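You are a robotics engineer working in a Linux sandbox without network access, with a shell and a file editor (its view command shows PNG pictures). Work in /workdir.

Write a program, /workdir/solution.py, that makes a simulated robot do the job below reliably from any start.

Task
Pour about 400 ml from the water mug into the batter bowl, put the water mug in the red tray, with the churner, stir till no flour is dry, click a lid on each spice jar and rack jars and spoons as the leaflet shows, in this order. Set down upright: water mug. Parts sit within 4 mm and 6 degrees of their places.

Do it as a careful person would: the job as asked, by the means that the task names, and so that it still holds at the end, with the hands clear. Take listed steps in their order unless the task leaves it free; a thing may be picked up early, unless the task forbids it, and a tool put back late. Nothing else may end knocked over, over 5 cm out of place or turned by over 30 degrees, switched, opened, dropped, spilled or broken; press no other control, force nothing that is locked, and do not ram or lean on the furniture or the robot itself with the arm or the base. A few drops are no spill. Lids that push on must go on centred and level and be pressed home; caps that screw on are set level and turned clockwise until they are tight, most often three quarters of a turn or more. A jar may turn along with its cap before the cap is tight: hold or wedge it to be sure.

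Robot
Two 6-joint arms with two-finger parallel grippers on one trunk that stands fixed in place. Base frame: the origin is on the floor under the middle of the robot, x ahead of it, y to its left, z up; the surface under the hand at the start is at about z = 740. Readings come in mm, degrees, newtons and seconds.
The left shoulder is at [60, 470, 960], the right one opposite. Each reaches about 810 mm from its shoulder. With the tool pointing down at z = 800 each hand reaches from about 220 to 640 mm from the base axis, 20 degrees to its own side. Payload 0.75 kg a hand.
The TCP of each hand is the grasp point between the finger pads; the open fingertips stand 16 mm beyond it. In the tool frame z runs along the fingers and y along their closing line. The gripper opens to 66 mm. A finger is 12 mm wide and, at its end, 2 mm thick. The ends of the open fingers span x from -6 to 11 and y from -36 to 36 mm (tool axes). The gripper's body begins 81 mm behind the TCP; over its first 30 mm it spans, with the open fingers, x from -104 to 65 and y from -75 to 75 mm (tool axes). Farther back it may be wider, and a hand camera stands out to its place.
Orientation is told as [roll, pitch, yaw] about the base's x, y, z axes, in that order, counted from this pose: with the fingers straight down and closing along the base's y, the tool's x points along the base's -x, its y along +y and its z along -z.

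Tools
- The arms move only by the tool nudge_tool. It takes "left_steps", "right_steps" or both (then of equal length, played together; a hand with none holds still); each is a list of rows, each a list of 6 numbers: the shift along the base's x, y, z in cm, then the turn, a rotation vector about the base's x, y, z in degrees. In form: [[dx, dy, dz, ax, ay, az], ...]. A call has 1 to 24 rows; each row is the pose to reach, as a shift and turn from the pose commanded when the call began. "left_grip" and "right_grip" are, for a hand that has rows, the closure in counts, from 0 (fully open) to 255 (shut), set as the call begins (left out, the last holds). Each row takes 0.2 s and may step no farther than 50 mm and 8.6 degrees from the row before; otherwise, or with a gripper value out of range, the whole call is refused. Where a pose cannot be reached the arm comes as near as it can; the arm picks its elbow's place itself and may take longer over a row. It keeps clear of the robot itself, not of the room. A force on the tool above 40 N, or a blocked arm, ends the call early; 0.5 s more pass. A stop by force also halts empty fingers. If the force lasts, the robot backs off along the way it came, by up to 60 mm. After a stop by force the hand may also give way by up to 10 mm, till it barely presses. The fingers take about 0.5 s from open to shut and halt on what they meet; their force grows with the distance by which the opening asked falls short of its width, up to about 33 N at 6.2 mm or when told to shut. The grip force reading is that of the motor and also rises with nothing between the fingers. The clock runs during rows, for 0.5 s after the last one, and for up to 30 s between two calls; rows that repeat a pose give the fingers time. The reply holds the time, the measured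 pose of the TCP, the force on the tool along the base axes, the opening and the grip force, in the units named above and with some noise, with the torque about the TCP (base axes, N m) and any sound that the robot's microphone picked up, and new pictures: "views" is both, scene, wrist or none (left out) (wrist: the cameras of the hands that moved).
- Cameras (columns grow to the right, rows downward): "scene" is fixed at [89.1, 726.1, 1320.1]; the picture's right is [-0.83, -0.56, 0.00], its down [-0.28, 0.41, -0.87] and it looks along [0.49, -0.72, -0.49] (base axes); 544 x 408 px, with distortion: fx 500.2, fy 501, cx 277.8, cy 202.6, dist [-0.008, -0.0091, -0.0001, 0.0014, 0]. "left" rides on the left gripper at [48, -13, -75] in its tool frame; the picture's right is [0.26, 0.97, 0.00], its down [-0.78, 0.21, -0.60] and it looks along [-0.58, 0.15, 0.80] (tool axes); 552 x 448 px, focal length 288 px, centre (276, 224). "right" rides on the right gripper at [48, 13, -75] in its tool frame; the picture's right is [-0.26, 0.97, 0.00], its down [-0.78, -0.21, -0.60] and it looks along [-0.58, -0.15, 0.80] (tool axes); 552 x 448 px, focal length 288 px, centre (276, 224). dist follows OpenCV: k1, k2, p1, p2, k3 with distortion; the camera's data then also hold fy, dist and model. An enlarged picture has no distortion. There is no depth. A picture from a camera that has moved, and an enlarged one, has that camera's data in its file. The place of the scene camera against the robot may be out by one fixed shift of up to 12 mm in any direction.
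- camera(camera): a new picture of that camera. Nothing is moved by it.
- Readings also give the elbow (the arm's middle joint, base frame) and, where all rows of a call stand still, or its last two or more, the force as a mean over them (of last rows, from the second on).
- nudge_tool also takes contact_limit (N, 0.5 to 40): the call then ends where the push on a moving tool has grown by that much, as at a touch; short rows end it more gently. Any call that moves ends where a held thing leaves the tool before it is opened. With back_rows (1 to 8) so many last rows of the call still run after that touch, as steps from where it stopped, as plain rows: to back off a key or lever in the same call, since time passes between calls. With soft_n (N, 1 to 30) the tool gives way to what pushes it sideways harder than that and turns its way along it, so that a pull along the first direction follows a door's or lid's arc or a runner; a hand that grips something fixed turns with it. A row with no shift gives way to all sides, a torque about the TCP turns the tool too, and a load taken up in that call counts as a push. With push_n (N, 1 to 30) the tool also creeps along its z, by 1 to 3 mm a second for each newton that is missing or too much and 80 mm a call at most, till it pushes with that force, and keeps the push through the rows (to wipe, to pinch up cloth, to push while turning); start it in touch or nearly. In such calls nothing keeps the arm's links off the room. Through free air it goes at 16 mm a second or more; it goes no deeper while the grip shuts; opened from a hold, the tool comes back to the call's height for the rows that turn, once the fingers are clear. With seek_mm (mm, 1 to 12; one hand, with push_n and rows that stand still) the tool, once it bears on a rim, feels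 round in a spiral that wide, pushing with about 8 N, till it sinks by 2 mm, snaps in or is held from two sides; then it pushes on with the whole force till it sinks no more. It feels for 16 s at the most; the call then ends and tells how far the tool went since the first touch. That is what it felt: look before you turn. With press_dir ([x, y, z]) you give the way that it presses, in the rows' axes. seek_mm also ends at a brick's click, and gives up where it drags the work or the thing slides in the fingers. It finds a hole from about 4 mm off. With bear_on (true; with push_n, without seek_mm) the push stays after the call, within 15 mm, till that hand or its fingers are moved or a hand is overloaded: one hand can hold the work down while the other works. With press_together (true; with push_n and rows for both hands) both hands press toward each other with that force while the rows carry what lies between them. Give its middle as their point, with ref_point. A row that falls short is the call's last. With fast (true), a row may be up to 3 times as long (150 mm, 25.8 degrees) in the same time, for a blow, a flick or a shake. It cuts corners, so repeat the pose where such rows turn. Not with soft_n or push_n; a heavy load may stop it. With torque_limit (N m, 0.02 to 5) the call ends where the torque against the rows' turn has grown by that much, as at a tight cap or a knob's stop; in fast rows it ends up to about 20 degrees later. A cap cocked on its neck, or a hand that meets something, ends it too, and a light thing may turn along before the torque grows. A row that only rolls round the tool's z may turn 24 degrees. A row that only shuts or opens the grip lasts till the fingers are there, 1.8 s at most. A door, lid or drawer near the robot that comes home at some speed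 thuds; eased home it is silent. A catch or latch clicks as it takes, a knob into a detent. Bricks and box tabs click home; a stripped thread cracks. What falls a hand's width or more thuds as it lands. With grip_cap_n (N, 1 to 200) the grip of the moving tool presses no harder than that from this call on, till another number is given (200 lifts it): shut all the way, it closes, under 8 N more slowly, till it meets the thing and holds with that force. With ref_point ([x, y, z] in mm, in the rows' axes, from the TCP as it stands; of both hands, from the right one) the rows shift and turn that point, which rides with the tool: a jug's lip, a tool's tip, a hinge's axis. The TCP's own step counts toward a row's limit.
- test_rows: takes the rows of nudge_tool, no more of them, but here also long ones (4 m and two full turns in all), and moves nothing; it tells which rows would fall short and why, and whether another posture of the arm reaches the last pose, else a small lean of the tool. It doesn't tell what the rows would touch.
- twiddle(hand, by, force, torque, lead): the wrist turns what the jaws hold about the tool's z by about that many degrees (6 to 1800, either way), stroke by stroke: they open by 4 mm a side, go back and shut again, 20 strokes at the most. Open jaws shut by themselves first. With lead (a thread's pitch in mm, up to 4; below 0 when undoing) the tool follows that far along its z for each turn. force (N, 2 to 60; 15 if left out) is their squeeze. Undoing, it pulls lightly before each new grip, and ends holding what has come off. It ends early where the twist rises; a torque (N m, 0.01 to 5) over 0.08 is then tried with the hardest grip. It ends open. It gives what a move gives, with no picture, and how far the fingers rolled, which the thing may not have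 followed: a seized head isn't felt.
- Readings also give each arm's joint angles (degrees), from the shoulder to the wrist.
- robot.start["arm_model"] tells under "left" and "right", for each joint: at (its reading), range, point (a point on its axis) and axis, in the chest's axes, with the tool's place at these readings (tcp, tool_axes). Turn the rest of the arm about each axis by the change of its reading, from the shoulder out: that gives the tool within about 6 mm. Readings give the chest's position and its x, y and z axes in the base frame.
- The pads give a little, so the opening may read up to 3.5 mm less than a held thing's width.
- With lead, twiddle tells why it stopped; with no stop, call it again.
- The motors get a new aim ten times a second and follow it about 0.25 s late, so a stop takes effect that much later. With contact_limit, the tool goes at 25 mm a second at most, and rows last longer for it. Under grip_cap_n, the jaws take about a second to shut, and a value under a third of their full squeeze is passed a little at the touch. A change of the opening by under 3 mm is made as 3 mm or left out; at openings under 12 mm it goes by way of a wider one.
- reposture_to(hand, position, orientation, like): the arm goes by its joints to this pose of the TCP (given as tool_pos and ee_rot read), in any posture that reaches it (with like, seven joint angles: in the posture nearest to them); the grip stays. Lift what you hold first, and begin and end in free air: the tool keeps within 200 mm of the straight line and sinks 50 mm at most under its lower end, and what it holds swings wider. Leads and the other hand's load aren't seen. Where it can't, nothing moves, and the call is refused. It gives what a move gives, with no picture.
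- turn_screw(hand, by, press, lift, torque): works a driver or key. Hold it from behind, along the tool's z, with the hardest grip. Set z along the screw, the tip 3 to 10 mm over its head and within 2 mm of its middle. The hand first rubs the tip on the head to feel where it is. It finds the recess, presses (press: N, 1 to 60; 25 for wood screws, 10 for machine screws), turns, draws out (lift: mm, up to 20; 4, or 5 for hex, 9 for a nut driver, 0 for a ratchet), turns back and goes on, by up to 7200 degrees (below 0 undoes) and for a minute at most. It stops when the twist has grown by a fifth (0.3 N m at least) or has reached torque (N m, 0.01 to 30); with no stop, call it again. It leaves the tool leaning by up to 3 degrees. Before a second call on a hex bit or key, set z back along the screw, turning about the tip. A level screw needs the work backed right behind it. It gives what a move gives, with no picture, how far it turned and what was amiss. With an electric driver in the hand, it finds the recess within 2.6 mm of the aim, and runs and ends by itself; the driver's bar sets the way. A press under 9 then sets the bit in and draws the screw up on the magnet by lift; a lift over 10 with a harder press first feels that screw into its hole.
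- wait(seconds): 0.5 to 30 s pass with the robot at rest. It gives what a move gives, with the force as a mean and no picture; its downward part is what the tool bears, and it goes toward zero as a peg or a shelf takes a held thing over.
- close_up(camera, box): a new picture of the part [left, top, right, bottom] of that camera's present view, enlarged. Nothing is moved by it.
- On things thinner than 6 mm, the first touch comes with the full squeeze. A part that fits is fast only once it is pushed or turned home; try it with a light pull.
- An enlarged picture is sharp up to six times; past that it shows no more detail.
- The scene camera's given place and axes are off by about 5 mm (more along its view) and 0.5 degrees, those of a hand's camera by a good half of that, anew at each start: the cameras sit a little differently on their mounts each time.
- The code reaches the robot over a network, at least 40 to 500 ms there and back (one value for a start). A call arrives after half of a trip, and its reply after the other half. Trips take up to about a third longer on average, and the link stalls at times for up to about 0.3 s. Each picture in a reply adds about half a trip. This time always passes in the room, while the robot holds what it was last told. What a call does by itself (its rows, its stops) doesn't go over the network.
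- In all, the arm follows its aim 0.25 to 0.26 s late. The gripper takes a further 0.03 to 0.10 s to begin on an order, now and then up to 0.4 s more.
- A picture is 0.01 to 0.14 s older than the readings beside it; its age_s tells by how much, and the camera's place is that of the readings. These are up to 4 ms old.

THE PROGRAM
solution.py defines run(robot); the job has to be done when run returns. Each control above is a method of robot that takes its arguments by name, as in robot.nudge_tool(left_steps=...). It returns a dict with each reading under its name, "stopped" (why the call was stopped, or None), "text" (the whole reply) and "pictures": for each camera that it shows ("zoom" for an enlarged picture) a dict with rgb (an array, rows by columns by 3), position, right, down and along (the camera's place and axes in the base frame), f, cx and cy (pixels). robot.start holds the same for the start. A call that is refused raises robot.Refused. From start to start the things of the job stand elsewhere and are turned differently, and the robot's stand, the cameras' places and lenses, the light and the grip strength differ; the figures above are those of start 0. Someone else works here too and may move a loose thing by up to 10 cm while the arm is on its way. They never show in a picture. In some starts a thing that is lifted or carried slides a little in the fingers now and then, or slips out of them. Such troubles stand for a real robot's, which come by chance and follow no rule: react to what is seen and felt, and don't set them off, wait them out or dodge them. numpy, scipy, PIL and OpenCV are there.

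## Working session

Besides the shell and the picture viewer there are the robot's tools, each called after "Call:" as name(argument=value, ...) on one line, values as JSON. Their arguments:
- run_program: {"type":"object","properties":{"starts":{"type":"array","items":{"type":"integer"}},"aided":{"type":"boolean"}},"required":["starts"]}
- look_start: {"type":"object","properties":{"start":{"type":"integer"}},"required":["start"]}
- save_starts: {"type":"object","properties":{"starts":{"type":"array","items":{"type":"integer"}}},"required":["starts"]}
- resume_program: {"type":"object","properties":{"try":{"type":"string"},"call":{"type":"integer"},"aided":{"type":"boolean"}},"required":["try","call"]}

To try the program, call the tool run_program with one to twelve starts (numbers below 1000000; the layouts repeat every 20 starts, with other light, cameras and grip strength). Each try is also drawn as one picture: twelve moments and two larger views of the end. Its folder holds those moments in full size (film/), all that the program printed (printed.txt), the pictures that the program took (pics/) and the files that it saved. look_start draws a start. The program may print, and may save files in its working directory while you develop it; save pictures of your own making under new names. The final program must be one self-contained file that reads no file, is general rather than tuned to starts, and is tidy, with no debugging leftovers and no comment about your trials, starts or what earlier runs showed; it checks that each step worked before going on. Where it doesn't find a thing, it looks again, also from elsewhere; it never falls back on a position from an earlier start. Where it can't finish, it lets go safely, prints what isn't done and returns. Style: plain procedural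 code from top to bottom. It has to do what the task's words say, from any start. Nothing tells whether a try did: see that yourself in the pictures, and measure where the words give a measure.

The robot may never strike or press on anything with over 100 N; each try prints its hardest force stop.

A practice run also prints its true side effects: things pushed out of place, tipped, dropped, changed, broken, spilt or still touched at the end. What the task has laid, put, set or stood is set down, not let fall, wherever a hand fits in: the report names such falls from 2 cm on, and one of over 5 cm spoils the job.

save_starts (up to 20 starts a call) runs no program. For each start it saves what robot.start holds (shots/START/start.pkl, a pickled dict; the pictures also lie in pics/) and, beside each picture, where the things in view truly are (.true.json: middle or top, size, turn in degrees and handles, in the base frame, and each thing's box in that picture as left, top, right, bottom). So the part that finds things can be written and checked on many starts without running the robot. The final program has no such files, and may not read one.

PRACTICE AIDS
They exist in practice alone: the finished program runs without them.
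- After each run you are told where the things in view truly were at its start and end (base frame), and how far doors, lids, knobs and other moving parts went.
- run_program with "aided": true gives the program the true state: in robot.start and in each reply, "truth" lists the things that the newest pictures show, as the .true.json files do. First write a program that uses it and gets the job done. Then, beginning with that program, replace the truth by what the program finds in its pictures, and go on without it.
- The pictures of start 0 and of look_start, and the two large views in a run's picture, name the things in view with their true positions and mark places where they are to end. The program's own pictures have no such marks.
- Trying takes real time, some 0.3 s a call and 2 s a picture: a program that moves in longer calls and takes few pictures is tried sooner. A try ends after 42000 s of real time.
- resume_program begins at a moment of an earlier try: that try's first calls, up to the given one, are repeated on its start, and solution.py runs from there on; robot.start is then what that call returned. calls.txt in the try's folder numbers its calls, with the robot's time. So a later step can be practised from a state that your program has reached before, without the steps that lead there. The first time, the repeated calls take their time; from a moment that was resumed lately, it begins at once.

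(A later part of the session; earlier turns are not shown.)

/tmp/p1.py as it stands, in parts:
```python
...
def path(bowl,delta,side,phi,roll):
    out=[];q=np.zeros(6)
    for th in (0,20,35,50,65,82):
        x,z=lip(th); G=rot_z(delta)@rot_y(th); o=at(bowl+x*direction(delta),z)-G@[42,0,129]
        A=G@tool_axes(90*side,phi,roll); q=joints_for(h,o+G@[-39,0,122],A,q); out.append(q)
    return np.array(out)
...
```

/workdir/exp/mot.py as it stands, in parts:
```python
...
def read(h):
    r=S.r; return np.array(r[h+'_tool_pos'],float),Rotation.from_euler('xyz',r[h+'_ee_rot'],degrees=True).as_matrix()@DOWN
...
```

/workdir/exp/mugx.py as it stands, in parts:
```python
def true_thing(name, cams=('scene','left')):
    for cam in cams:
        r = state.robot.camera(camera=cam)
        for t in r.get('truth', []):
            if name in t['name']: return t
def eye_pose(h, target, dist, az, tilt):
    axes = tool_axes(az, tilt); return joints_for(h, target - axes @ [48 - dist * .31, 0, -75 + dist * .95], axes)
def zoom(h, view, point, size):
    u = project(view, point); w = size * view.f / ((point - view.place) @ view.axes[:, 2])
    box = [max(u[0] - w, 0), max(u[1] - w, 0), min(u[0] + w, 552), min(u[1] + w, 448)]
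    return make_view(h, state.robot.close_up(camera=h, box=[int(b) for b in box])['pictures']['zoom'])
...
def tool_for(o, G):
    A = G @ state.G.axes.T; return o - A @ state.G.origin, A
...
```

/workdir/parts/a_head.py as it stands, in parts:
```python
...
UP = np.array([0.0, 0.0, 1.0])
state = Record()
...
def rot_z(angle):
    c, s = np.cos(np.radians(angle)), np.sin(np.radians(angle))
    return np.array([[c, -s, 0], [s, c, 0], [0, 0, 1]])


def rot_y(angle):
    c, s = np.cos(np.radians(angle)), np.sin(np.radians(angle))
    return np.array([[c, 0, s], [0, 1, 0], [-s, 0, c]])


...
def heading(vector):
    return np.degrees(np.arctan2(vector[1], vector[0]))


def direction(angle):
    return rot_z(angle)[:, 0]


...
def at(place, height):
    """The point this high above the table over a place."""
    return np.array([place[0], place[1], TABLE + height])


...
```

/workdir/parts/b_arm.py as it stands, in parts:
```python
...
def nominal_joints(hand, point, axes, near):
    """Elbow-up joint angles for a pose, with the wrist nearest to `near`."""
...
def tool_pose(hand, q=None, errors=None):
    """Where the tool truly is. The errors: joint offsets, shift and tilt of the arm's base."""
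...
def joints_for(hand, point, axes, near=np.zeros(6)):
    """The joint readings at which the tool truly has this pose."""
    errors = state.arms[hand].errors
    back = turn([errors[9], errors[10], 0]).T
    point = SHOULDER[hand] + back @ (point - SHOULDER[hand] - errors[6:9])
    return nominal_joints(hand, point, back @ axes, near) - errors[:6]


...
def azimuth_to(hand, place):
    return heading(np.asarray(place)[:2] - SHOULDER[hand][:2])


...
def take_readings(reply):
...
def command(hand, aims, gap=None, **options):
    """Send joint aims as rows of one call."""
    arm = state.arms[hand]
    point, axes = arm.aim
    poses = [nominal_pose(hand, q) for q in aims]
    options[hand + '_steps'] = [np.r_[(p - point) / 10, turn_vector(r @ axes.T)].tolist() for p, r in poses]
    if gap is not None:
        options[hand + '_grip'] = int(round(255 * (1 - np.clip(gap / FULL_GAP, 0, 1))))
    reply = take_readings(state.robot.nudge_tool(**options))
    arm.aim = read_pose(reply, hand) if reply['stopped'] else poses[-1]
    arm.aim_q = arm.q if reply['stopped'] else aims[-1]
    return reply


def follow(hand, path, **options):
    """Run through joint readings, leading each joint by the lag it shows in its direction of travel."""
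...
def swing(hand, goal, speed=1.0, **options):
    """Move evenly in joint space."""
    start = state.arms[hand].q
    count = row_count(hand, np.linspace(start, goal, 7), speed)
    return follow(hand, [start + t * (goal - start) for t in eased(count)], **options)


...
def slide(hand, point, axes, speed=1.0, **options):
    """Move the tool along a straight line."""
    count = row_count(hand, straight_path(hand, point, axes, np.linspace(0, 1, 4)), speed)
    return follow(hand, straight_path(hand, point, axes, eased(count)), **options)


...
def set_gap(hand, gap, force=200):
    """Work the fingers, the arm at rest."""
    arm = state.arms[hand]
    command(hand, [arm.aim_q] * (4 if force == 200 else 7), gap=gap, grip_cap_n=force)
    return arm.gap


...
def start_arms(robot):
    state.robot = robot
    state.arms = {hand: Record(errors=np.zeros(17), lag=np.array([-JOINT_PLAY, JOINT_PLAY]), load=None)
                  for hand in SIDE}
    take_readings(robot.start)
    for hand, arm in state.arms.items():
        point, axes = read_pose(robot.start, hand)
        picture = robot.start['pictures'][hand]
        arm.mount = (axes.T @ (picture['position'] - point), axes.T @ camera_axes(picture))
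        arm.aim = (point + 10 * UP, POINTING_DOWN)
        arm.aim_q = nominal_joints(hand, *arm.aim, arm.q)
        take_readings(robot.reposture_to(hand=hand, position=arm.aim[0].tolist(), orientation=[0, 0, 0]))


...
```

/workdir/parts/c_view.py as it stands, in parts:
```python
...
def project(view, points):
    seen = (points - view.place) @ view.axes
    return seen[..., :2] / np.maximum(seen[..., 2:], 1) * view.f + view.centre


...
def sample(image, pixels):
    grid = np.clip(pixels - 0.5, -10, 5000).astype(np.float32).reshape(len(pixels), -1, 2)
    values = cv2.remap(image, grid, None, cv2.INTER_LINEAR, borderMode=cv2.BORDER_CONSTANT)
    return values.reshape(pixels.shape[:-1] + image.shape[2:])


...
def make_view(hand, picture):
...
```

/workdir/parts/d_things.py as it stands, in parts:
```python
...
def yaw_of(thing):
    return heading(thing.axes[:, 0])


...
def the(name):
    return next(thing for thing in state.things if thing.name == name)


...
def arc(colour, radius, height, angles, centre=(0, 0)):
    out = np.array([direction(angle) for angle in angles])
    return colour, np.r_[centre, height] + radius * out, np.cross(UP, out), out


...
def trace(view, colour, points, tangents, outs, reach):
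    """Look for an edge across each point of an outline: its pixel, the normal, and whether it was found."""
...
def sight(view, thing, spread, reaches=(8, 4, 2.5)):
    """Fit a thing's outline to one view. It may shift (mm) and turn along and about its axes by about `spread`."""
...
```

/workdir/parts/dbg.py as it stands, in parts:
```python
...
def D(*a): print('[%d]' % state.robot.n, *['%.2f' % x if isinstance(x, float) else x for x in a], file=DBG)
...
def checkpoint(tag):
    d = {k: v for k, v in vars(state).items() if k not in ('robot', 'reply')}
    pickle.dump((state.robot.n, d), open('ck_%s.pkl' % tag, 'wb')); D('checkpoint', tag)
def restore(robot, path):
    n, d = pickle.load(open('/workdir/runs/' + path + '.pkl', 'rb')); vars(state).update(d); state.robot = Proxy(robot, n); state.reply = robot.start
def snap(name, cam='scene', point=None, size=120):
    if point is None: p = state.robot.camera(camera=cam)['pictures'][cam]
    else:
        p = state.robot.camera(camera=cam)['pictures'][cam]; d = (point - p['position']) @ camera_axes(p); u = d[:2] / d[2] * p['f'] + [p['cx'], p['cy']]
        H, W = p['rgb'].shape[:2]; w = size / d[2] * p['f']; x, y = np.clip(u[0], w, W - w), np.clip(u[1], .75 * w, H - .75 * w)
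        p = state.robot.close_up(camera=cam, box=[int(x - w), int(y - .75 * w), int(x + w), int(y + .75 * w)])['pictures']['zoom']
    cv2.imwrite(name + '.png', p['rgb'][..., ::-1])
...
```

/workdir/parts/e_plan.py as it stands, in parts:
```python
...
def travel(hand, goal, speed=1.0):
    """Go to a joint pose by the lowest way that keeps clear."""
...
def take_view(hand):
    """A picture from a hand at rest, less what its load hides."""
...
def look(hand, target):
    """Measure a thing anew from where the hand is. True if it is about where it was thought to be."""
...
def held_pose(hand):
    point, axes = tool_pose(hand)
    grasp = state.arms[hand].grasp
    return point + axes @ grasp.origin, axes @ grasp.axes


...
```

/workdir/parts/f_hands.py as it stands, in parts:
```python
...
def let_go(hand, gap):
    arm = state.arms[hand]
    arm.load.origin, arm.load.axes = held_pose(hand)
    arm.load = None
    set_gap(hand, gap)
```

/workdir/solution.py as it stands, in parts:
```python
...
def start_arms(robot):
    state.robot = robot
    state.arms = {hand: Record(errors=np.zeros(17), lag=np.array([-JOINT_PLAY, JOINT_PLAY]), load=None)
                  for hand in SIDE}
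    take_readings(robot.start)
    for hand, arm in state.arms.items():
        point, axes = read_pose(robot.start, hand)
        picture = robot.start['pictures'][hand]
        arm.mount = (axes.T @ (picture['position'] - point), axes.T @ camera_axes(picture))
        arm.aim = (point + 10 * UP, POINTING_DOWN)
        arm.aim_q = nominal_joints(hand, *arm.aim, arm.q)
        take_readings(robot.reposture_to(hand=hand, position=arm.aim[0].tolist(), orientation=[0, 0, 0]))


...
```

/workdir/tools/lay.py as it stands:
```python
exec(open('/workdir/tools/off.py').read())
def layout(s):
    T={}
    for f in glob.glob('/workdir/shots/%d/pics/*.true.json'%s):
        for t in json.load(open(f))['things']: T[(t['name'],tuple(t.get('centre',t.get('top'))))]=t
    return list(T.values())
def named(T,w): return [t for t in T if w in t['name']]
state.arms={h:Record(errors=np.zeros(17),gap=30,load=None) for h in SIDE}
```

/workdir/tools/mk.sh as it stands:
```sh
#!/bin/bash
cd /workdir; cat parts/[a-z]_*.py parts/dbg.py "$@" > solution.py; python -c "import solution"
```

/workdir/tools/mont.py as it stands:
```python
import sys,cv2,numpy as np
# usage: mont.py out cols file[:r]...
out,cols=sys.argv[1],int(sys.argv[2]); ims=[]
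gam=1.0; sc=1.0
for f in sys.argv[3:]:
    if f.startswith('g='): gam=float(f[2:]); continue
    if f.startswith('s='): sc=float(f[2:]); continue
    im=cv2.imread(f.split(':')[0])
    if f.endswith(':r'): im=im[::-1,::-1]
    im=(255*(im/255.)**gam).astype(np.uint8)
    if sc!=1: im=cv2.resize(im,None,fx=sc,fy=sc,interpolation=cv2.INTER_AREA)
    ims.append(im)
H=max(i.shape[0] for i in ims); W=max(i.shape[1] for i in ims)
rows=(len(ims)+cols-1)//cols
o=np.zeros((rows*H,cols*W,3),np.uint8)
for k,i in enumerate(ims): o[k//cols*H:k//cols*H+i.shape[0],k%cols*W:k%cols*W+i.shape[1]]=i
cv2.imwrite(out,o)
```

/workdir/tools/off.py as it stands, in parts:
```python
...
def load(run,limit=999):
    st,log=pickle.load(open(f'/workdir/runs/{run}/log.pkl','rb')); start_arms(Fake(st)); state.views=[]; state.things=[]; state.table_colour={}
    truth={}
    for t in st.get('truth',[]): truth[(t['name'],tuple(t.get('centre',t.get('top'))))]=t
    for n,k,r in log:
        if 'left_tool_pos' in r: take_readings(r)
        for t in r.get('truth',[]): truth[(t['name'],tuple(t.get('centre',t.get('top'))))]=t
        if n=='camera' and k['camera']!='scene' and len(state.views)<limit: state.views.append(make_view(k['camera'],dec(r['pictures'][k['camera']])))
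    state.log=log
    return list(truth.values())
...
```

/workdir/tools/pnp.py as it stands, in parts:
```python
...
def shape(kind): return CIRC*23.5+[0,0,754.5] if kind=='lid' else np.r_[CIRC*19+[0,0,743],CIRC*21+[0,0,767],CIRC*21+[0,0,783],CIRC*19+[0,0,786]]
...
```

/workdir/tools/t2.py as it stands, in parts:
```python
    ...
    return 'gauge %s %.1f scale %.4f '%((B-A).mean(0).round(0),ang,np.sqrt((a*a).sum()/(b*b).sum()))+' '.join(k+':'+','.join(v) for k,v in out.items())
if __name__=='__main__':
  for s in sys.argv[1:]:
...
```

```bash
cd /workdir
cd runs/014_start1 && python ../../tools/mont.py ../../view/a.png 3 g=0.7 s=0.8 p0.png p35.png p55.png p68.png pics/107_left.png pics/132_left.png; tail -12 calls.txt | cut -c1-200; python - <<'E'
import pickle
st,log=pickle.load(open('log.pkl','rb'))
for n,k,r in log[-8:]:
    print(n,len(k.get('left_steps',[])),r.get('stopped'),r.get('left_joint angles'),r.get('left_tool_pos'),r.get('left_ee_rot'))
E
```

```text
110 194.9 s wait
111 194.9 s camera
112 196.9 s nudge_tool
113 198.5 s wait
114 198.6 s camera
115 198.7 s camera
116 198.8 s close_up
117 199.6 s nudge_tool
118 205.0 s nudge_tool
119 208.0 s nudge_tool
120 208.1 s camera
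121 208.9 s nudge_tool
camera 0 None None None None
camera 0 None None None None
close_up 0 None None None None
nudge_tool 1 None [46.8, 46.5, 0.0, 71.9, -95.4, 51.6, 42.7] [610.6, 110.8, 934.6] [76.1, -16.4, -79.6]
nudge_tool 24 None [31.5, 35.7, 0.0, 72.4, -32.2, 27.3, 9.8] [643.0, 170.7, 947.5] [31.9, -40.7, -56.6]
nudge_tool 12 None [25.4, 35.9, 0.0, 68.3, 8.5, 33.3, -15.3] [640.6, 176.7, 948.4] [2.9, -43.0, -36.5]
camera 0 None None None None
nudge_tool 1 None [25.4, 35.9, 0.0, 68.3, 8.5, 33.3, -15.3] [640.7, 176.7, 948.5] [2.9, -43.0, -36.5]
```

View /workdir/view/a.png

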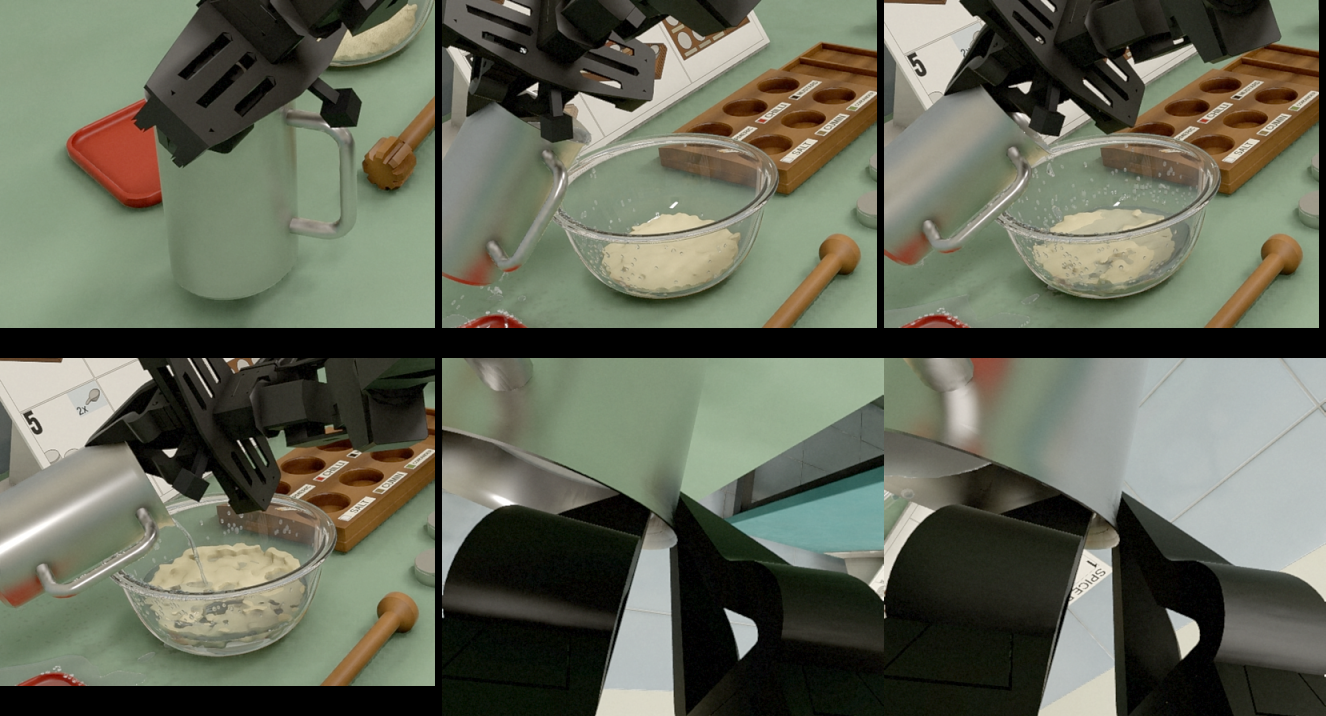

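```bash
cd /workdir && cat > tools/replay.py <<'E'
# replay(run, src=None, stop=None): runs a try's solution.py (or src) on its logged replies; returns the module namespace
import pickle,sys,os,cv2,numpy as np
class End(BaseException): pass
def replay(run,src=None,stop=None,quiet=True):
    st,log=pickle.load(open(f'/workdir/runs/{run}/log.pkl','rb')); os.makedirs('/tmp/replay',exist_ok=True); os.chdir('/tmp/replay')
    G={'__name__':'sol'}; src=src or f'/workdir/runs/{run}/solution.py'; exec(compile(open(src).read(),src,'exec'),G)
    if quiet: G['DBG']=open('/tmp/replay/dbg.txt','w',buffering=1)
    G['dump']=lambda:None
    class R:
        start=st; Refused=type('Refused',(Exception,),{}); i=0
        def __getattr__(s,name):
            def g(**k):
                G['last_args']=k
                if s.i>=len(log) or (stop and G['state'].robot.n>=stop) or log[s.i][0]!=name: raise End()
                r=dict(log[s.i][2]); s.i+=1
                if r.get('pictures'): r['pictures']={c:dict(p,rgb=cv2.imdecode(p['rgb'],1)) for c,p in r['pictures'].items()}
                return r
            return g
    try: G['run'](R())
    except End as e:
        tb=e.__traceback__; G['frames']={}
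        while tb: G['frames'][tb.tb_frame.f_code.co_name]=tb.tb_frame.f_locals; tb=tb.tb_next
    os.chdir('/workdir'); return G
E
cat > /tmp/r.py <<'E'
import sys; sys.path.insert(0,'/workdir/tools'); from replay import *
G=replay('014_start1'); a=G['state'].arms['left']; print(np.array(G['last_args']['left_steps'])[:4]); print(a.lag,a.q,a.aim_q,G['frames']['swing']['goal'])
E
python /tmp/r.py
```

```text
[[  -0.07    0.58    1.99 -109.67   66.45  124.08]
 [  -0.07    1.36    2.09    0.08   -2.47    1.44]
 [  -0.12    2.51    2.23   -0.07   -2.66    2.77]
 [  -0.22    3.89    2.39   -0.25   -2.9     4.37]]
[[-0.21 -1.63 -0.9  -1.1  -0.8   0.37]
 [ 0.05  0.55 -0.03 -0.44 -0.23  0.47]] [ 25.38  35.89  68.32   8.56  33.25 -15.34] [  25.07   35.16   67.19 -170.81  -33.21  164.36] [18.13 24.23 86.63  4.77 23.79 -8.99]
```

```bash
cd /workdir && python - <<'E'
import re
s=open('parts/b_arm.py').read()
s=s.replace("    arm.aim_q = arm.q if reply['stopped'] else aims[-1]\n","    arm.aim_q = nominal_joints(hand, *arm.aim, arm.q)\n")
open('parts/b_arm.py','w').write(s)
E
cd runs/014_start1/pics && python ../../../tools/mont.py ../../../view/a.png 3 g=0.7 s=0.8 075_zoom.png 080_zoom.png 084_zoom.png 089_zoom.png 093_zoom.png 074_left.png; cat 075_zoom.json
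```

```text
{"position": [409.2, 339.6, 1038.6], "right": [0.0649, 0.9966, 0.0507], "down": [0.7767, -0.0823, 0.6244], "along": [0.6265, -0.0012, -0.7795], "f": 734.3, "cx": 284.9, "cy": 481.1, "age_s": 0.121}
```

View /workdir/view/a.png

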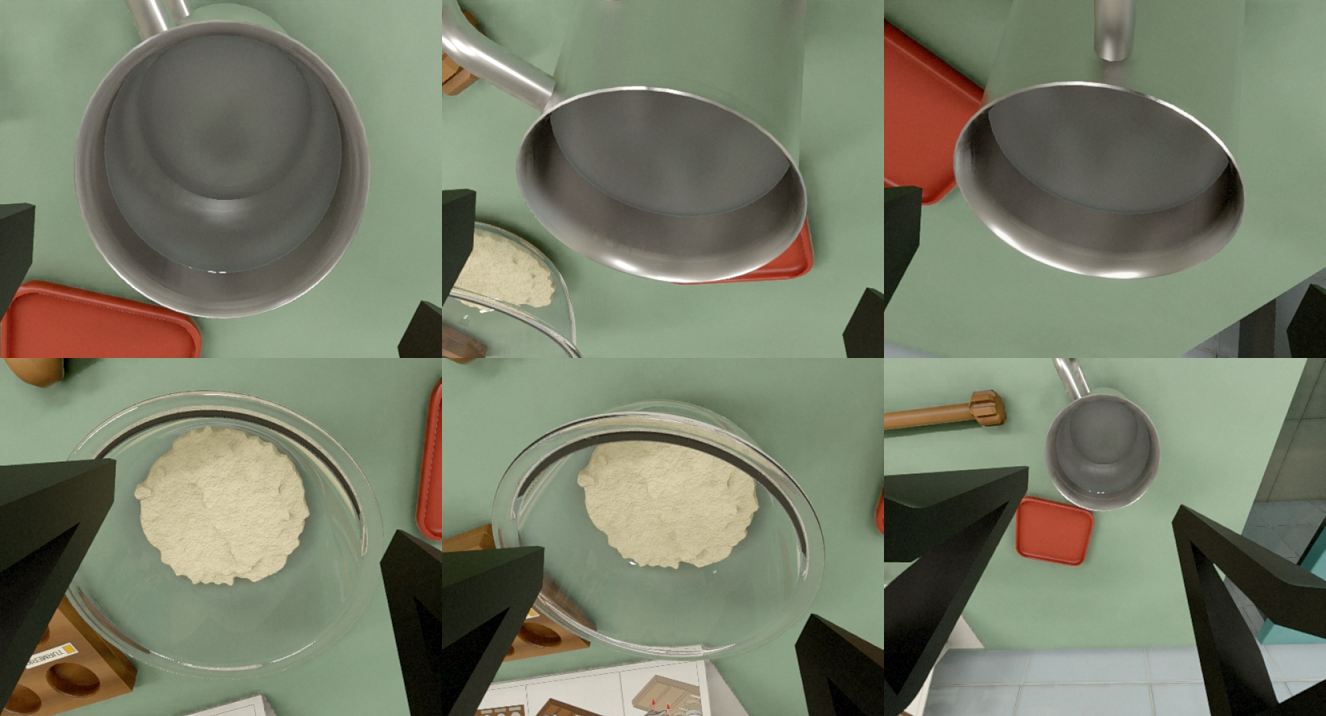

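```bash
cd /workdir && cat > /tmp/w2.py <<'E'
import sys; sys.path.insert(0,'/workdir/tools'); from replay import *
G=replay('014_start1',stop=72); globals().update(G)
st,log=pickle.load(open('/workdir/runs/014_start1/log.pkl','rb')); V=[]
for n,k,r in log[:22]:
    if 'left_tool_pos' in r: take_readings(r)
    if n=='close_up': p=r['pictures']['zoom']; V.append(make_view('left',dict(p,rgb=cv2.imdecode(p['rgb'],1))))
m=the('mug'); b=the('bowl'); print(len(V),m.origin,b.origin); ims=[]
for v in V[:3]:
    f=sight(v,m,(3,3,1,0,0,3),(12,6,4)); print(f.match,f.origin-m.origin)
    a0=heading(v.place-f.origin)+180; A=a0+np.arange(-110,110,.5); H=np.arange(132,-2,-.25)
    P=f.origin+38*np.array([direction(a) for a in A])[None]+H[:,None,None]*UP
    im=sample(v.rgb,project(v,P)); ims.append((255*(im.clip(0,255)/255)**.6).astype(np.uint8)[...,::-1])
    best=[]
    for r in np.arange(35,41,.25):
        P=f.origin+r*np.array([direction(a) for a in A[40:-40]])[None]+H[:,None,None]*UP
        im=sample(v.rgb,project(v,P)); g=abs(im[4:]-im[:-4]).sum(2).clip(0,25).mean(1); g[:30]=0; g[200:]=0; best.append((g.max().round(1),r,H[2+g.argmax()]))
    print(sorted(best)[::-1][:4])
for v in V[3:]:
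    R=np.arange(105,40,-.25); P=b.origin+R[:,None,None]*np.array([direction(a) for a in np.arange(0,360,.82)])[None]+80*UP
    im=sample(v.rgb,project(v,P)); ims.append((255*(im.clip(0,255)/255)**.8).astype(np.uint8)[...,::-1])
H=max(i.shape[0] for i in ims); o=np.zeros((540+262,1320,3),np.uint8)
for k,i in enumerate(ims): o[k//3*540:k//3*540+i.shape[0],k%3*440:k%3*440+i.shape[1]]=i
cv2.imwrite('/workdir/view/a.png',o)
E
python /tmp/w2.py
```

```text
5 [470.85 334.75 740.  ] [580.  60. 740.]
0.7857142857142857 [-1.96 -0.76  1.99]
[(np.float32(21.1), np.float64(38.25), np.float64(104.5)), (np.float32(21.1), np.float64(38.0), np.float64(105.0)), (np.float32(20.3), np.float64(38.5), np.float64(103.75)), (np.float32(20.1), np.float64(37.75), np.float64(105.75))]
0.6857142857142857 [-2.56  1.06  2.55]
[(np.float32(22.0), np.float64(40.75), np.float64(120.0)), (np.float32(22.0), np.float64(40.5), np.float64(120.25)), (np.float32(21.9), np.float64(39.5), np.float64(121.0)), (np.float32(21.9), np.float64(39.25), np.float64(121.25))]
0.6896551724137931 [-2.38 -1.92  2.45]
[(np.float32(21.3), np.float64(40.0), np.float64(120.5)), (np.float32(21.2), np.float64(40.5), np.float64(120.0)), (np.float32(21.2), np.float64(40.25), np.float64(120.25)), (np.float32(21.2), np.float64(39.75), np.float64(120.75))]
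```

View /workdir/view/a.png

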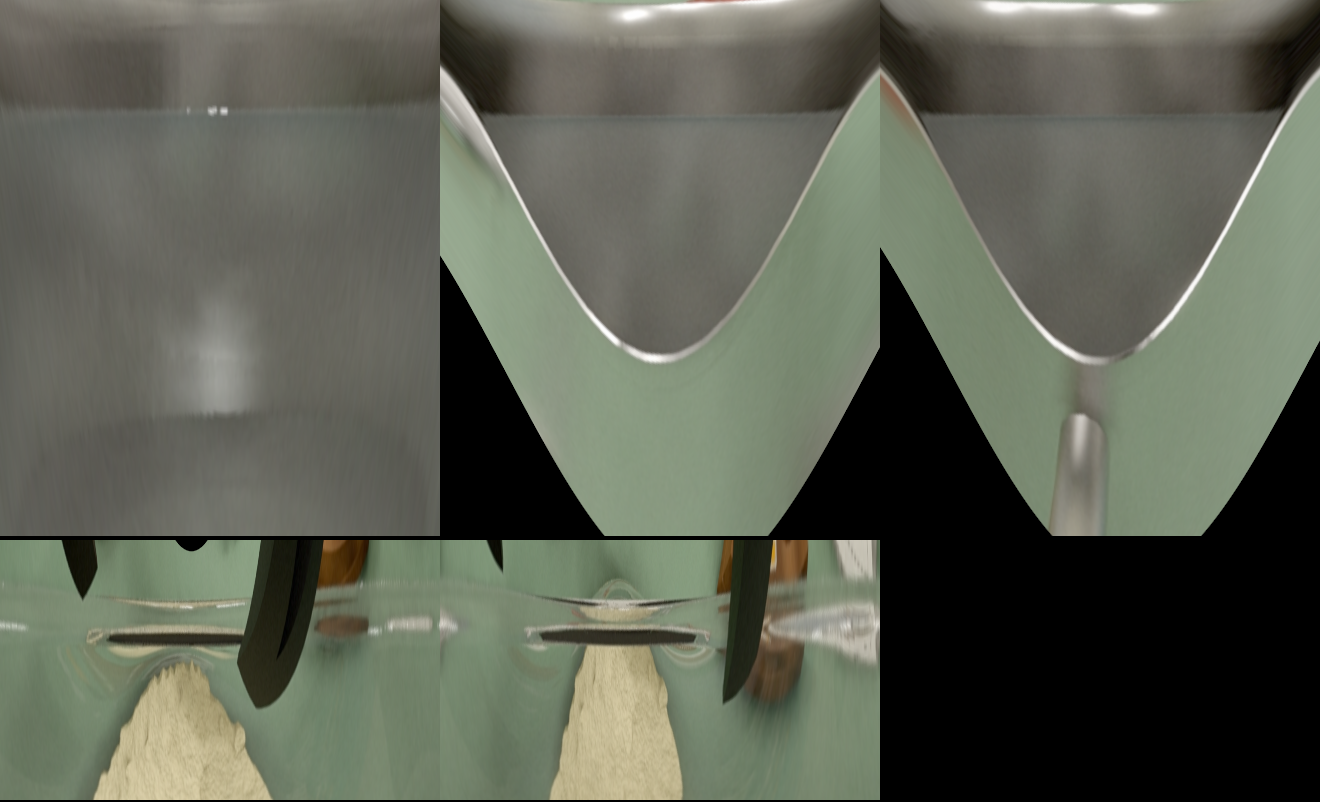

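```bash
cd /workdir/runs/014_start1 && ls pics | grep scene.png | tr '\n' ' '; python - <<'E'
import cv2,numpy as np,glob
fs=sorted(glob.glob('pics/*scene.png')); ims=[]
for f in fs[3:]:
    im=cv2.imread(f)[150:320,60:230]; im=cv2.resize((255*(im/255.)**.7).astype(np.uint8),(330,330),interpolation=cv2.INTER_CUBIC); cv2.putText(im,f[5:8],(3,14),0,.5,(0,0,255)); ims.append(im)
ims=ims[:12]; o=np.zeros((990,1320,3),np.uint8)
for k,i in enumerate(ims): o[k//4*330:k//4*330+330,k%4*330:k%4*330+330]=i
cv2.imwrite('../../view/a.png',o)
E
```

```text
102_scene.png 104_scene.png 105_scene.png 114_scene.png 117_scene.png 120_scene.png 121_scene.png 126_scene.png 129_scene.png 130_scene.png 135_scene.png 138_scene.png 139_scene.png 144_scene.png 
```

View /workdir/view/a.png

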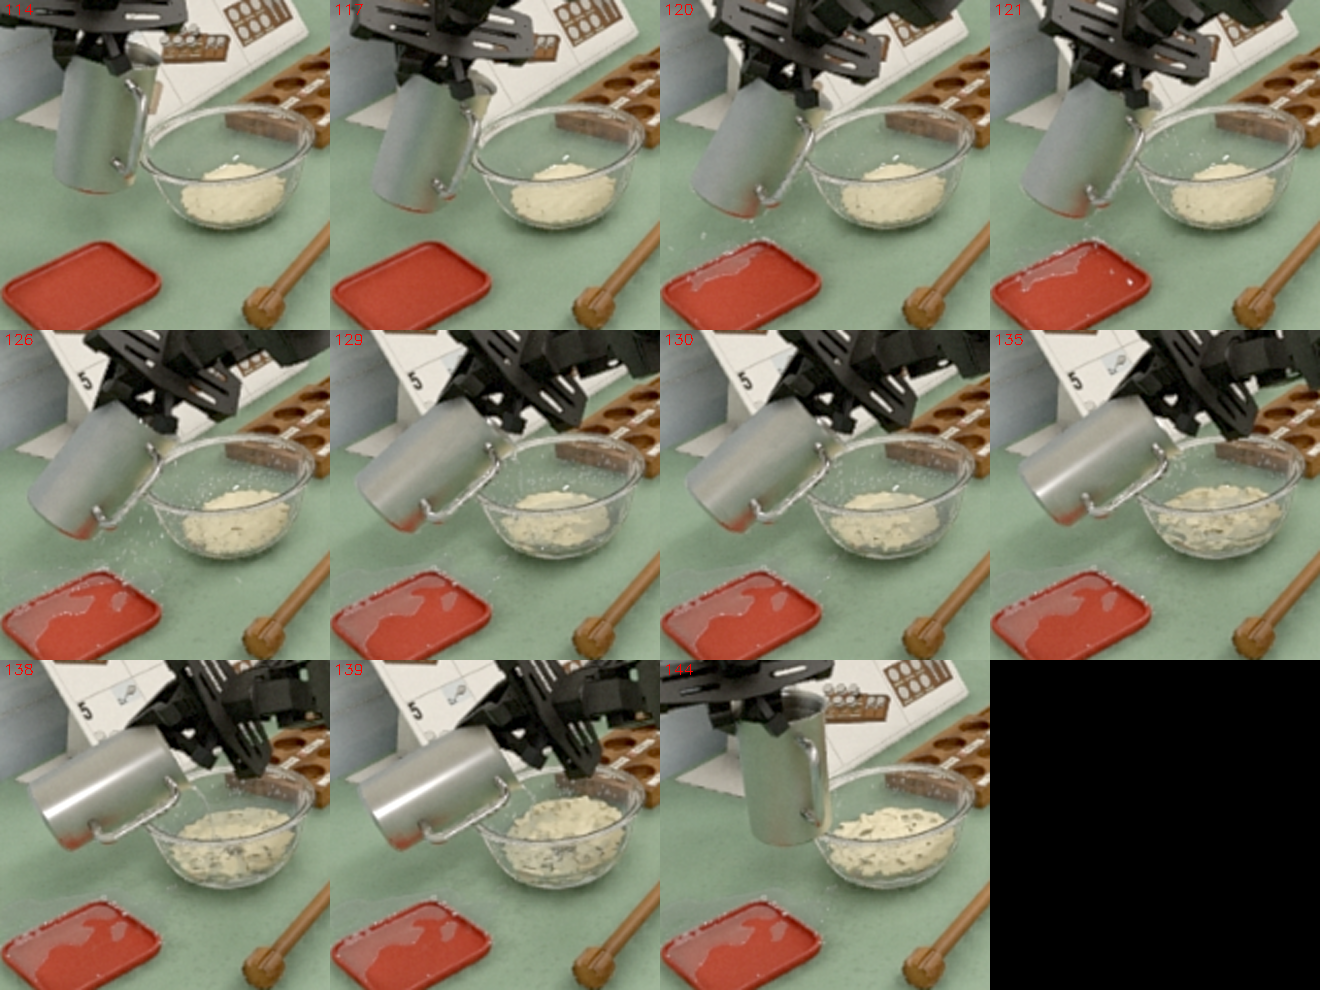

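```bash
cd /workdir && cat > exp/e12.py <<'E'
def lip(th):
    x = np.interp(th, [0, 25, 35, 45, 55, 65, 80], [-50, 0, 12, 17, 5, -20, -30]); t = np.radians(max(th, 1))
    return x, max(90 + min((x + 98) / np.tan(t), 129 * np.cos(t)), 118)
def pour_path(delta, ths):
    q = state.arms['left'].q; out = []
    for th in ths:
        x, z = lip(th); G = rot_z(delta) @ rot_y(th); o = at(the('bowl').origin + x * direction(delta), z) - G @ [42, 0, 129]
        q = joints_for('left', *tool_for(o, G), q); out.append(q)
    return out
def finish():
    h = 'left'; m = the('mug'); arm = state.arms[h]; b = the('bowl')
    tr = the('tray'); G = rot_z(azimuth_to(h, tr.origin) - 90)
    swing(h, joints_for(h, *tool_for(at(tr.origin, 100), G)), .5)
    for z in (30, 12, 8, 4, 0, -3):
        slide(h, *tool_for(at(tr.origin, z), G), .4); t = true_thing('water mug'); D(z, held_pose(h)[0] - tr.origin, t['tilt'], t['foot_top_z'], arm.force)
    let_go(h, 30); m.known = True; m.origin = at(m.origin, 3); m.axes = rot_z(yaw_of(m))
    slide(h, tool_pose(h)[0] + 50 * UP, tool_pose(h)[1]); set_gap(h, 66); az = azimuth_to(h, m.origin)
    for sw, tilt in ((0, -10), (0, 5)):
        travel(h, eye_pose(h, m.origin + 120 * UP, 170, az + sw, tilt)); look(h, m); zoom(h, take_view(h), m.origin + 100 * UP, 55)
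    for sw, tilt in ((0, 0), (0, 25)):
        travel(h, eye_pose(h, b.origin + 50 * UP, 260, azimuth_to(h, b.origin) + sw, tilt)); zoom(h, take_view(h), b.origin + 50 * UP, 110)
    checkpoint('poured')
@guarded
def run(robot):
    restore(robot, '014_start1/ck_held'); h = 'left'; arm = state.arms[h]; b = the('bowl'); b.origin = b.origin + [2.5, 0, 0]
    p, axes = tool_pose(h); slide(h, p + 80 * UP, axes, .5)
    delta = azimuth_to(h, b.origin) - 85
    swing(h, pour_path(delta, [0])[0], .4)
    follow(h, pour_path(delta, np.arange(2, 23, 2)))
    follow(h, pour_path(delta, np.linspace(23, 60, 23))); snap('p60', 'scene', b.origin + 100 * UP, 170)
    follow(h, pour_path(delta, np.linspace(61, 76, 16))); 
    for k in range(3):
        state.robot.wait(seconds=1.5); snap('p76_%d' % k, 'scene', b.origin + 100 * UP, 170)
    t = true_thing('water mug'); tp, ta = tool_pose(h); G = ta @ state.G.axes
    D('est', np.degrees(np.arccos(G[2, 2])), 'true', t['tilt'], t['foot_top_z'], arm.gap); take_view(h)
    follow(h, pour_path(delta, np.linspace(74, 0, 23)))
    finish()
E
tools/mk.sh exp/mugx.py exp/e12.py
```

```text
(no output)
```

Call:
resume_program(try="014_start1", call=84, aided=true)

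```text
start 1: the program ran to its end; ended at 233 s after 57 calls; force stops 0; side effects: none; picture: runs/015_start1/film.png
truly, at the start (base frame, mm): water mug middle [451.0, 331.0, 805.0], turned -158.0 degrees; batter bowl middle [584.0, 63.0, 780.0], turned -92.0 degrees; mug tray top [622.0, 251.0, 745.0], turned -107.0 degrees; churner middle [450.0, 113.0, 756.0], turned 2.0 degrees; teak spice rack middle [629.0, -243.0, 754.0], turned -91.0 degrees; turmeric jar middle [485.0, -251.0, 769.0], turned 86.0 degrees; chilli jar middle [295.0, 39.0, 769.0], turned 12.0 degrees; mustard jar middle [509.0, -318.0, 769.0], turned 88.0 degrees; salt jar middle [402.0, -280.0, 769.0], turned 46.0 degrees; cumin jar middle [661.0, -519.0, 769.0], turned 92.0 degrees; coriander jar middle [280.0, -264.0, 769.0], turned -162.0 degrees; tasting spoon middle [423.0, -582.0, 758.0], turned 151.0 degrees; tasting spoon middle [570.0, -505.0, 758.0], turned -96.0 degrees; steel jar lid middle [317.0, -43.0, 747.0], turned 149.0 degrees; steel jar lid middle [463.0, -86.0, 747.0], turned 103.0 degrees; steel jar lid middle [490.0, -165.0, 747.0], turned 172.0 degrees
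truly, at the end (base frame, mm): water mug middle [608.0, 256.0, 810.0], turned 174.0 degrees; batter bowl middle [584.0, 63.0, 780.0], turned -92.0 degrees; mug tray top [624.0, 250.0, 745.0], turned -107.0 degrees; churner middle [450.0, 113.0, 756.0], turned 2.0 degrees; teak spice rack middle [629.0, -243.0, 754.0], turned -91.0 degrees; turmeric jar middle [485.0, -251.0, 769.0], turned 86.0 degrees; chilli jar middle [295.0, 39.0, 769.0], turned 12.0 degrees; mustard jar middle [509.0, -318.0, 769.0], turned 88.0 degrees; salt jar middle [402.0, -280.0, 769.0], turned 46.0 degrees; cumin jar middle [661.0, -519.0, 769.0], turned 92.0 degrees; tasting spoon middle [423.0, -582.0, 758.0], turned 151.0 degrees; tasting spoon middle [570.0, -505.0, 758.0], turned -96.0 degrees; steel jar lid middle [317.0, -43.0, 747.0], turned 149.0 degrees; steel jar lid middle [463.0, -86.0, 747.0], turned 103.0 degrees; steel jar lid middle [490.0, -165.0, 747.0], turned 172.0 degrees; steel jar lid middle [445.0, -468.0, 747.0], turned 68.0 degrees
```

```bash
cd /workdir/runs/015_start1 && cat dbg.txt; python ../../tools/mont.py ../../view/a.png 4 g=0.7 s=0.6 p60.png p76_0.png p76_1.png p76_2.png $(ls pics/*zoom.png | tail -4)
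```

```text
[102] est 74.94 true 77 [822.0, 951.0] 6.60
[107] 30 [-0.61 -0.4  29.96] 4 [763.0, 903.0] [-0.3 -0.5  0.7]
[109] 12 [-0.23 -0.39 11.12] 4 [744.0, 884.0] [-1.  -0.5  1.5]
[111] 8 [-0.04 -0.01  8.16] 4 [741.0, 881.0] [-1.   1.8  2.7]
[113] 4 [ 2.14 -1.15  8.1 ] 5 [740.0, 881.0] [0.3 1.  2.9]
[115] 0 [ 3.79 -0.4   7.44] 5 [741.0, 881.0] [-2.7  1.5  9.4]
[117] -3 [ 5.74 -0.91  6.93] 4 [741.0, 880.0] [-4.8  3.2 12.6]
[141] checkpoint poured
```

View /workdir/view/a.png

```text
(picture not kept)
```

```bash
cd /workdir
cat > /tmp/w3.py <<'E'
import sys; sys.path.insert(0,'/workdir/tools'); from replay import *
G=replay('015_start1'); globals().update(G)
st,log=pickle.load(open('/workdir/runs/015_start1/log.pkl','rb')); V=[]
for n,k,r in log:
    if 'left_tool_pos' in r: take_readings(r)
    if n=='close_up' and k['camera']=='left': p=r['pictures']['zoom']; V.append(make_view('left',dict(p,rgb=cv2.imdecode(p['rgb'],1))))
m=the('mug'); b=the('bowl'); m.origin=at(m.origin,5); print(len(V),m.origin,b.origin,the('tray').origin); ims=[]
for v in V[:2]:
    f=sight(v,m,(3,3,.1,0,0,3),(12,6,4)); print(f.match,f.origin-m.origin)
    a0=heading(v.place-f.origin)+180; A=a0+np.arange(-110,110,.5); H=np.arange(132,-2,-.25)
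    P=f.origin+38.4*np.array([direction(a) for a in A])[None]+H[:,None,None]*UP
    im=sample(v.rgb,project(v,P)); ims.append((255*(im.clip(0,255)/255)**.6).astype(np.uint8)[...,::-1])
    best=[]
    for r in np.arange(35,41,.5):
        P=f.origin+r*np.array([direction(a) for a in A[100:-100]])[None]+H[:,None,None]*UP
        im=sample(v.rgb,project(v,P)); g=abs(im[8:]-im[:-8]).sum(2).clip(0,45).mean(1); g[:300]=0; best.append((float(g.max().round(1)),float(r),float(H[4+g.argmax()])))
    print(best)
for v in V[2:]:
    R=np.arange(105,40,-.25); P=b.origin+R[:,None,None]*np.array([direction(a) for a in np.arange(0,360,.82)])[None]+80*UP
    im=sample(v.rgb,project(v,P)); ims.append((255*(im.clip(0,255)/255)**.8).astype(np.uint8)[...,::-1])
o=np.zeros((540,1320,3),np.uint8)
for k,i in enumerate(ims): y=270*(k==3); o[y:y+i.shape[0],min(k,2)*440:min(k,2)*440+i.shape[1]]=i
cv2.imwrite('/workdir/view/a.png',o)
E
python /tmp/w3.py
```

```text
4 [627.46 248.48 745.  ] [582.5  60.  740. ] [625.74 246.34 740.  ]
0.43333333333333335 [-0.86  0.22  0.05]
[(44.79999923706055, 35.0, 26.25), (45.0, 35.5, 25.0), (45.0, 36.0, 24.25), (45.0, 36.5, 23.0), (45.0, 37.0, 21.75), (45.0, 37.5, 20.5), (45.0, 38.0, 19.0), (45.0, 38.5, 17.75), (44.400001525878906, 39.0, 16.75), (43.0, 39.5, 15.75), (40.900001525878906, 40.0, 14.75), (38.79999923706055, 40.5, 13.75)]
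0.48148148148148145 [-0.4   0.27  0.07]
[(42.79999923706055, 35.0, 27.25), (43.79999923706055, 35.5, 26.0), (44.5, 36.0, 24.5), (44.79999923706055, 36.5, 23.25), (44.79999923706055, 37.0, 21.75), (44.599998474121094, 37.5, 20.5), (43.79999923706055, 38.0, 19.25), (42.20000076293945, 38.5, 17.75), (40.5, 39.0, 16.25), (38.29999923706055, 39.5, 15.0), (36.0, 40.0, 13.75), (33.79999923706055, 40.5, 12.5)]
```

View /workdir/view/a.png

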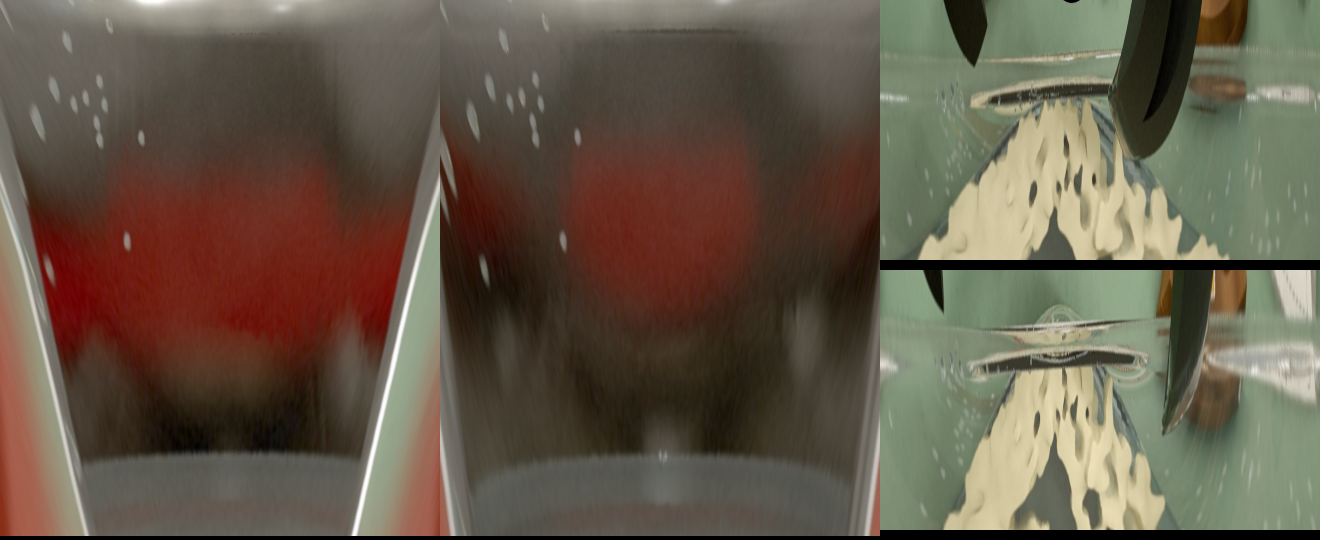

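```bash
cd /workdir && cat > /tmp/w4.py <<'E'
import sys; sys.path.insert(0,'/workdir/tools'); from replay import *
from scipy.optimize import least_squares
def zooms(run,stop,lim):
    G=replay(run,stop=stop); globals().update(G)
    st,log=pickle.load(open('/workdir/runs/%s/log.pkl'%run,'rb')); V=[]
    for n,k,r in log[:lim]:
        if 'left_tool_pos' in r: take_readings(r)
        if n=='close_up' and k['camera']=='left': p=r['pictures']['zoom']; V.append(make_view('left',dict(p,rgb=cv2.imdecode(p['rgb'],1))))
    return V
def edges(v,o,r,h,A,reach,col=None):
    c,p,t,out=arc(col,r,h,A); e,n,f=trace(v,None,o+p,t,out,reach); return e,n,(sample(v.free,e)>.9),out
ims=[]
for run,stop,lim,z0,r0,h0,vs in (('014_start1',72,22,0,38.3,104,(0,1,2)),('015_start1',None,99,5,36.7,22,(0,1))):
    V=zooms(run,stop,lim); m=the('mug'); o=at(m.origin,z0)
    for v in [V[i] for i in vs]:
        x=np.array([0,0,42.])
        g=v.colour[...,0]
        for reach in (10,6,4):
            A=np.arange(0,360,4); c,p,t,out=arc(None,x[2],129,A); e,n,f=trace(v,'steel',o+np.r_[x[:2],0]+p,t,out,reach)
            x=least_squares(lambda x:(((project(v,o+np.r_[x[:2],129]+x[2]*out)-e)*n).sum(1))[f],x,loss='cauchy',f_scale=.5).x
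        oo=o+np.r_[x[:2],0]; y=np.array([r0,h0]); a0=heading(v.place-oo)+180; span=120 if (run[2],v is V[0]) in (('4',True),('5',False)) else 60
        e0=e[f]
        for reach in (6,4,3):
            e,n,f,out=edges(v,oo,y[0],y[1],a0+np.linspace(-span,span,70),reach)
            s=least_squares(lambda y:(((project(v,oo+y[1]*UP+y[0]*out)-e)*n).sum(1))[f],y,loss='cauchy',f_scale=.5); y=s.x
        print(run,'rim',x,'water',y,np.median(abs(s.fun)),'cam',v.place-oo)
        im=(255*(v.rgb.clip(0,255)/255)**.6).astype(np.uint8)[...,::-1].copy()
        for u in np.r_[e0,e]: cv2.circle(im,tuple(u.astype(int)),1,(0,0,255),-1)
        ims.append(cv2.resize(im,(440,440)))
cv2.imwrite('/workdir/view/a.png',np.hstack([ims[0],ims[1],ims[4]]))
E
python /tmp/w4.py
```

```text
Traceback (most recent call last):
  File "/tmp/w4.py", line 21, in <module>
    oo=o+np.r_[x[:2],0]; y=np.array([r0,h0]); a0=heading(v.place-oo)+180; span=120 if (run[2],v is V[0]) in (('4',True),('5',False)) else 60
                                                                                       ~~~^^^
TypeError: 'function' object is not subscriptable
```

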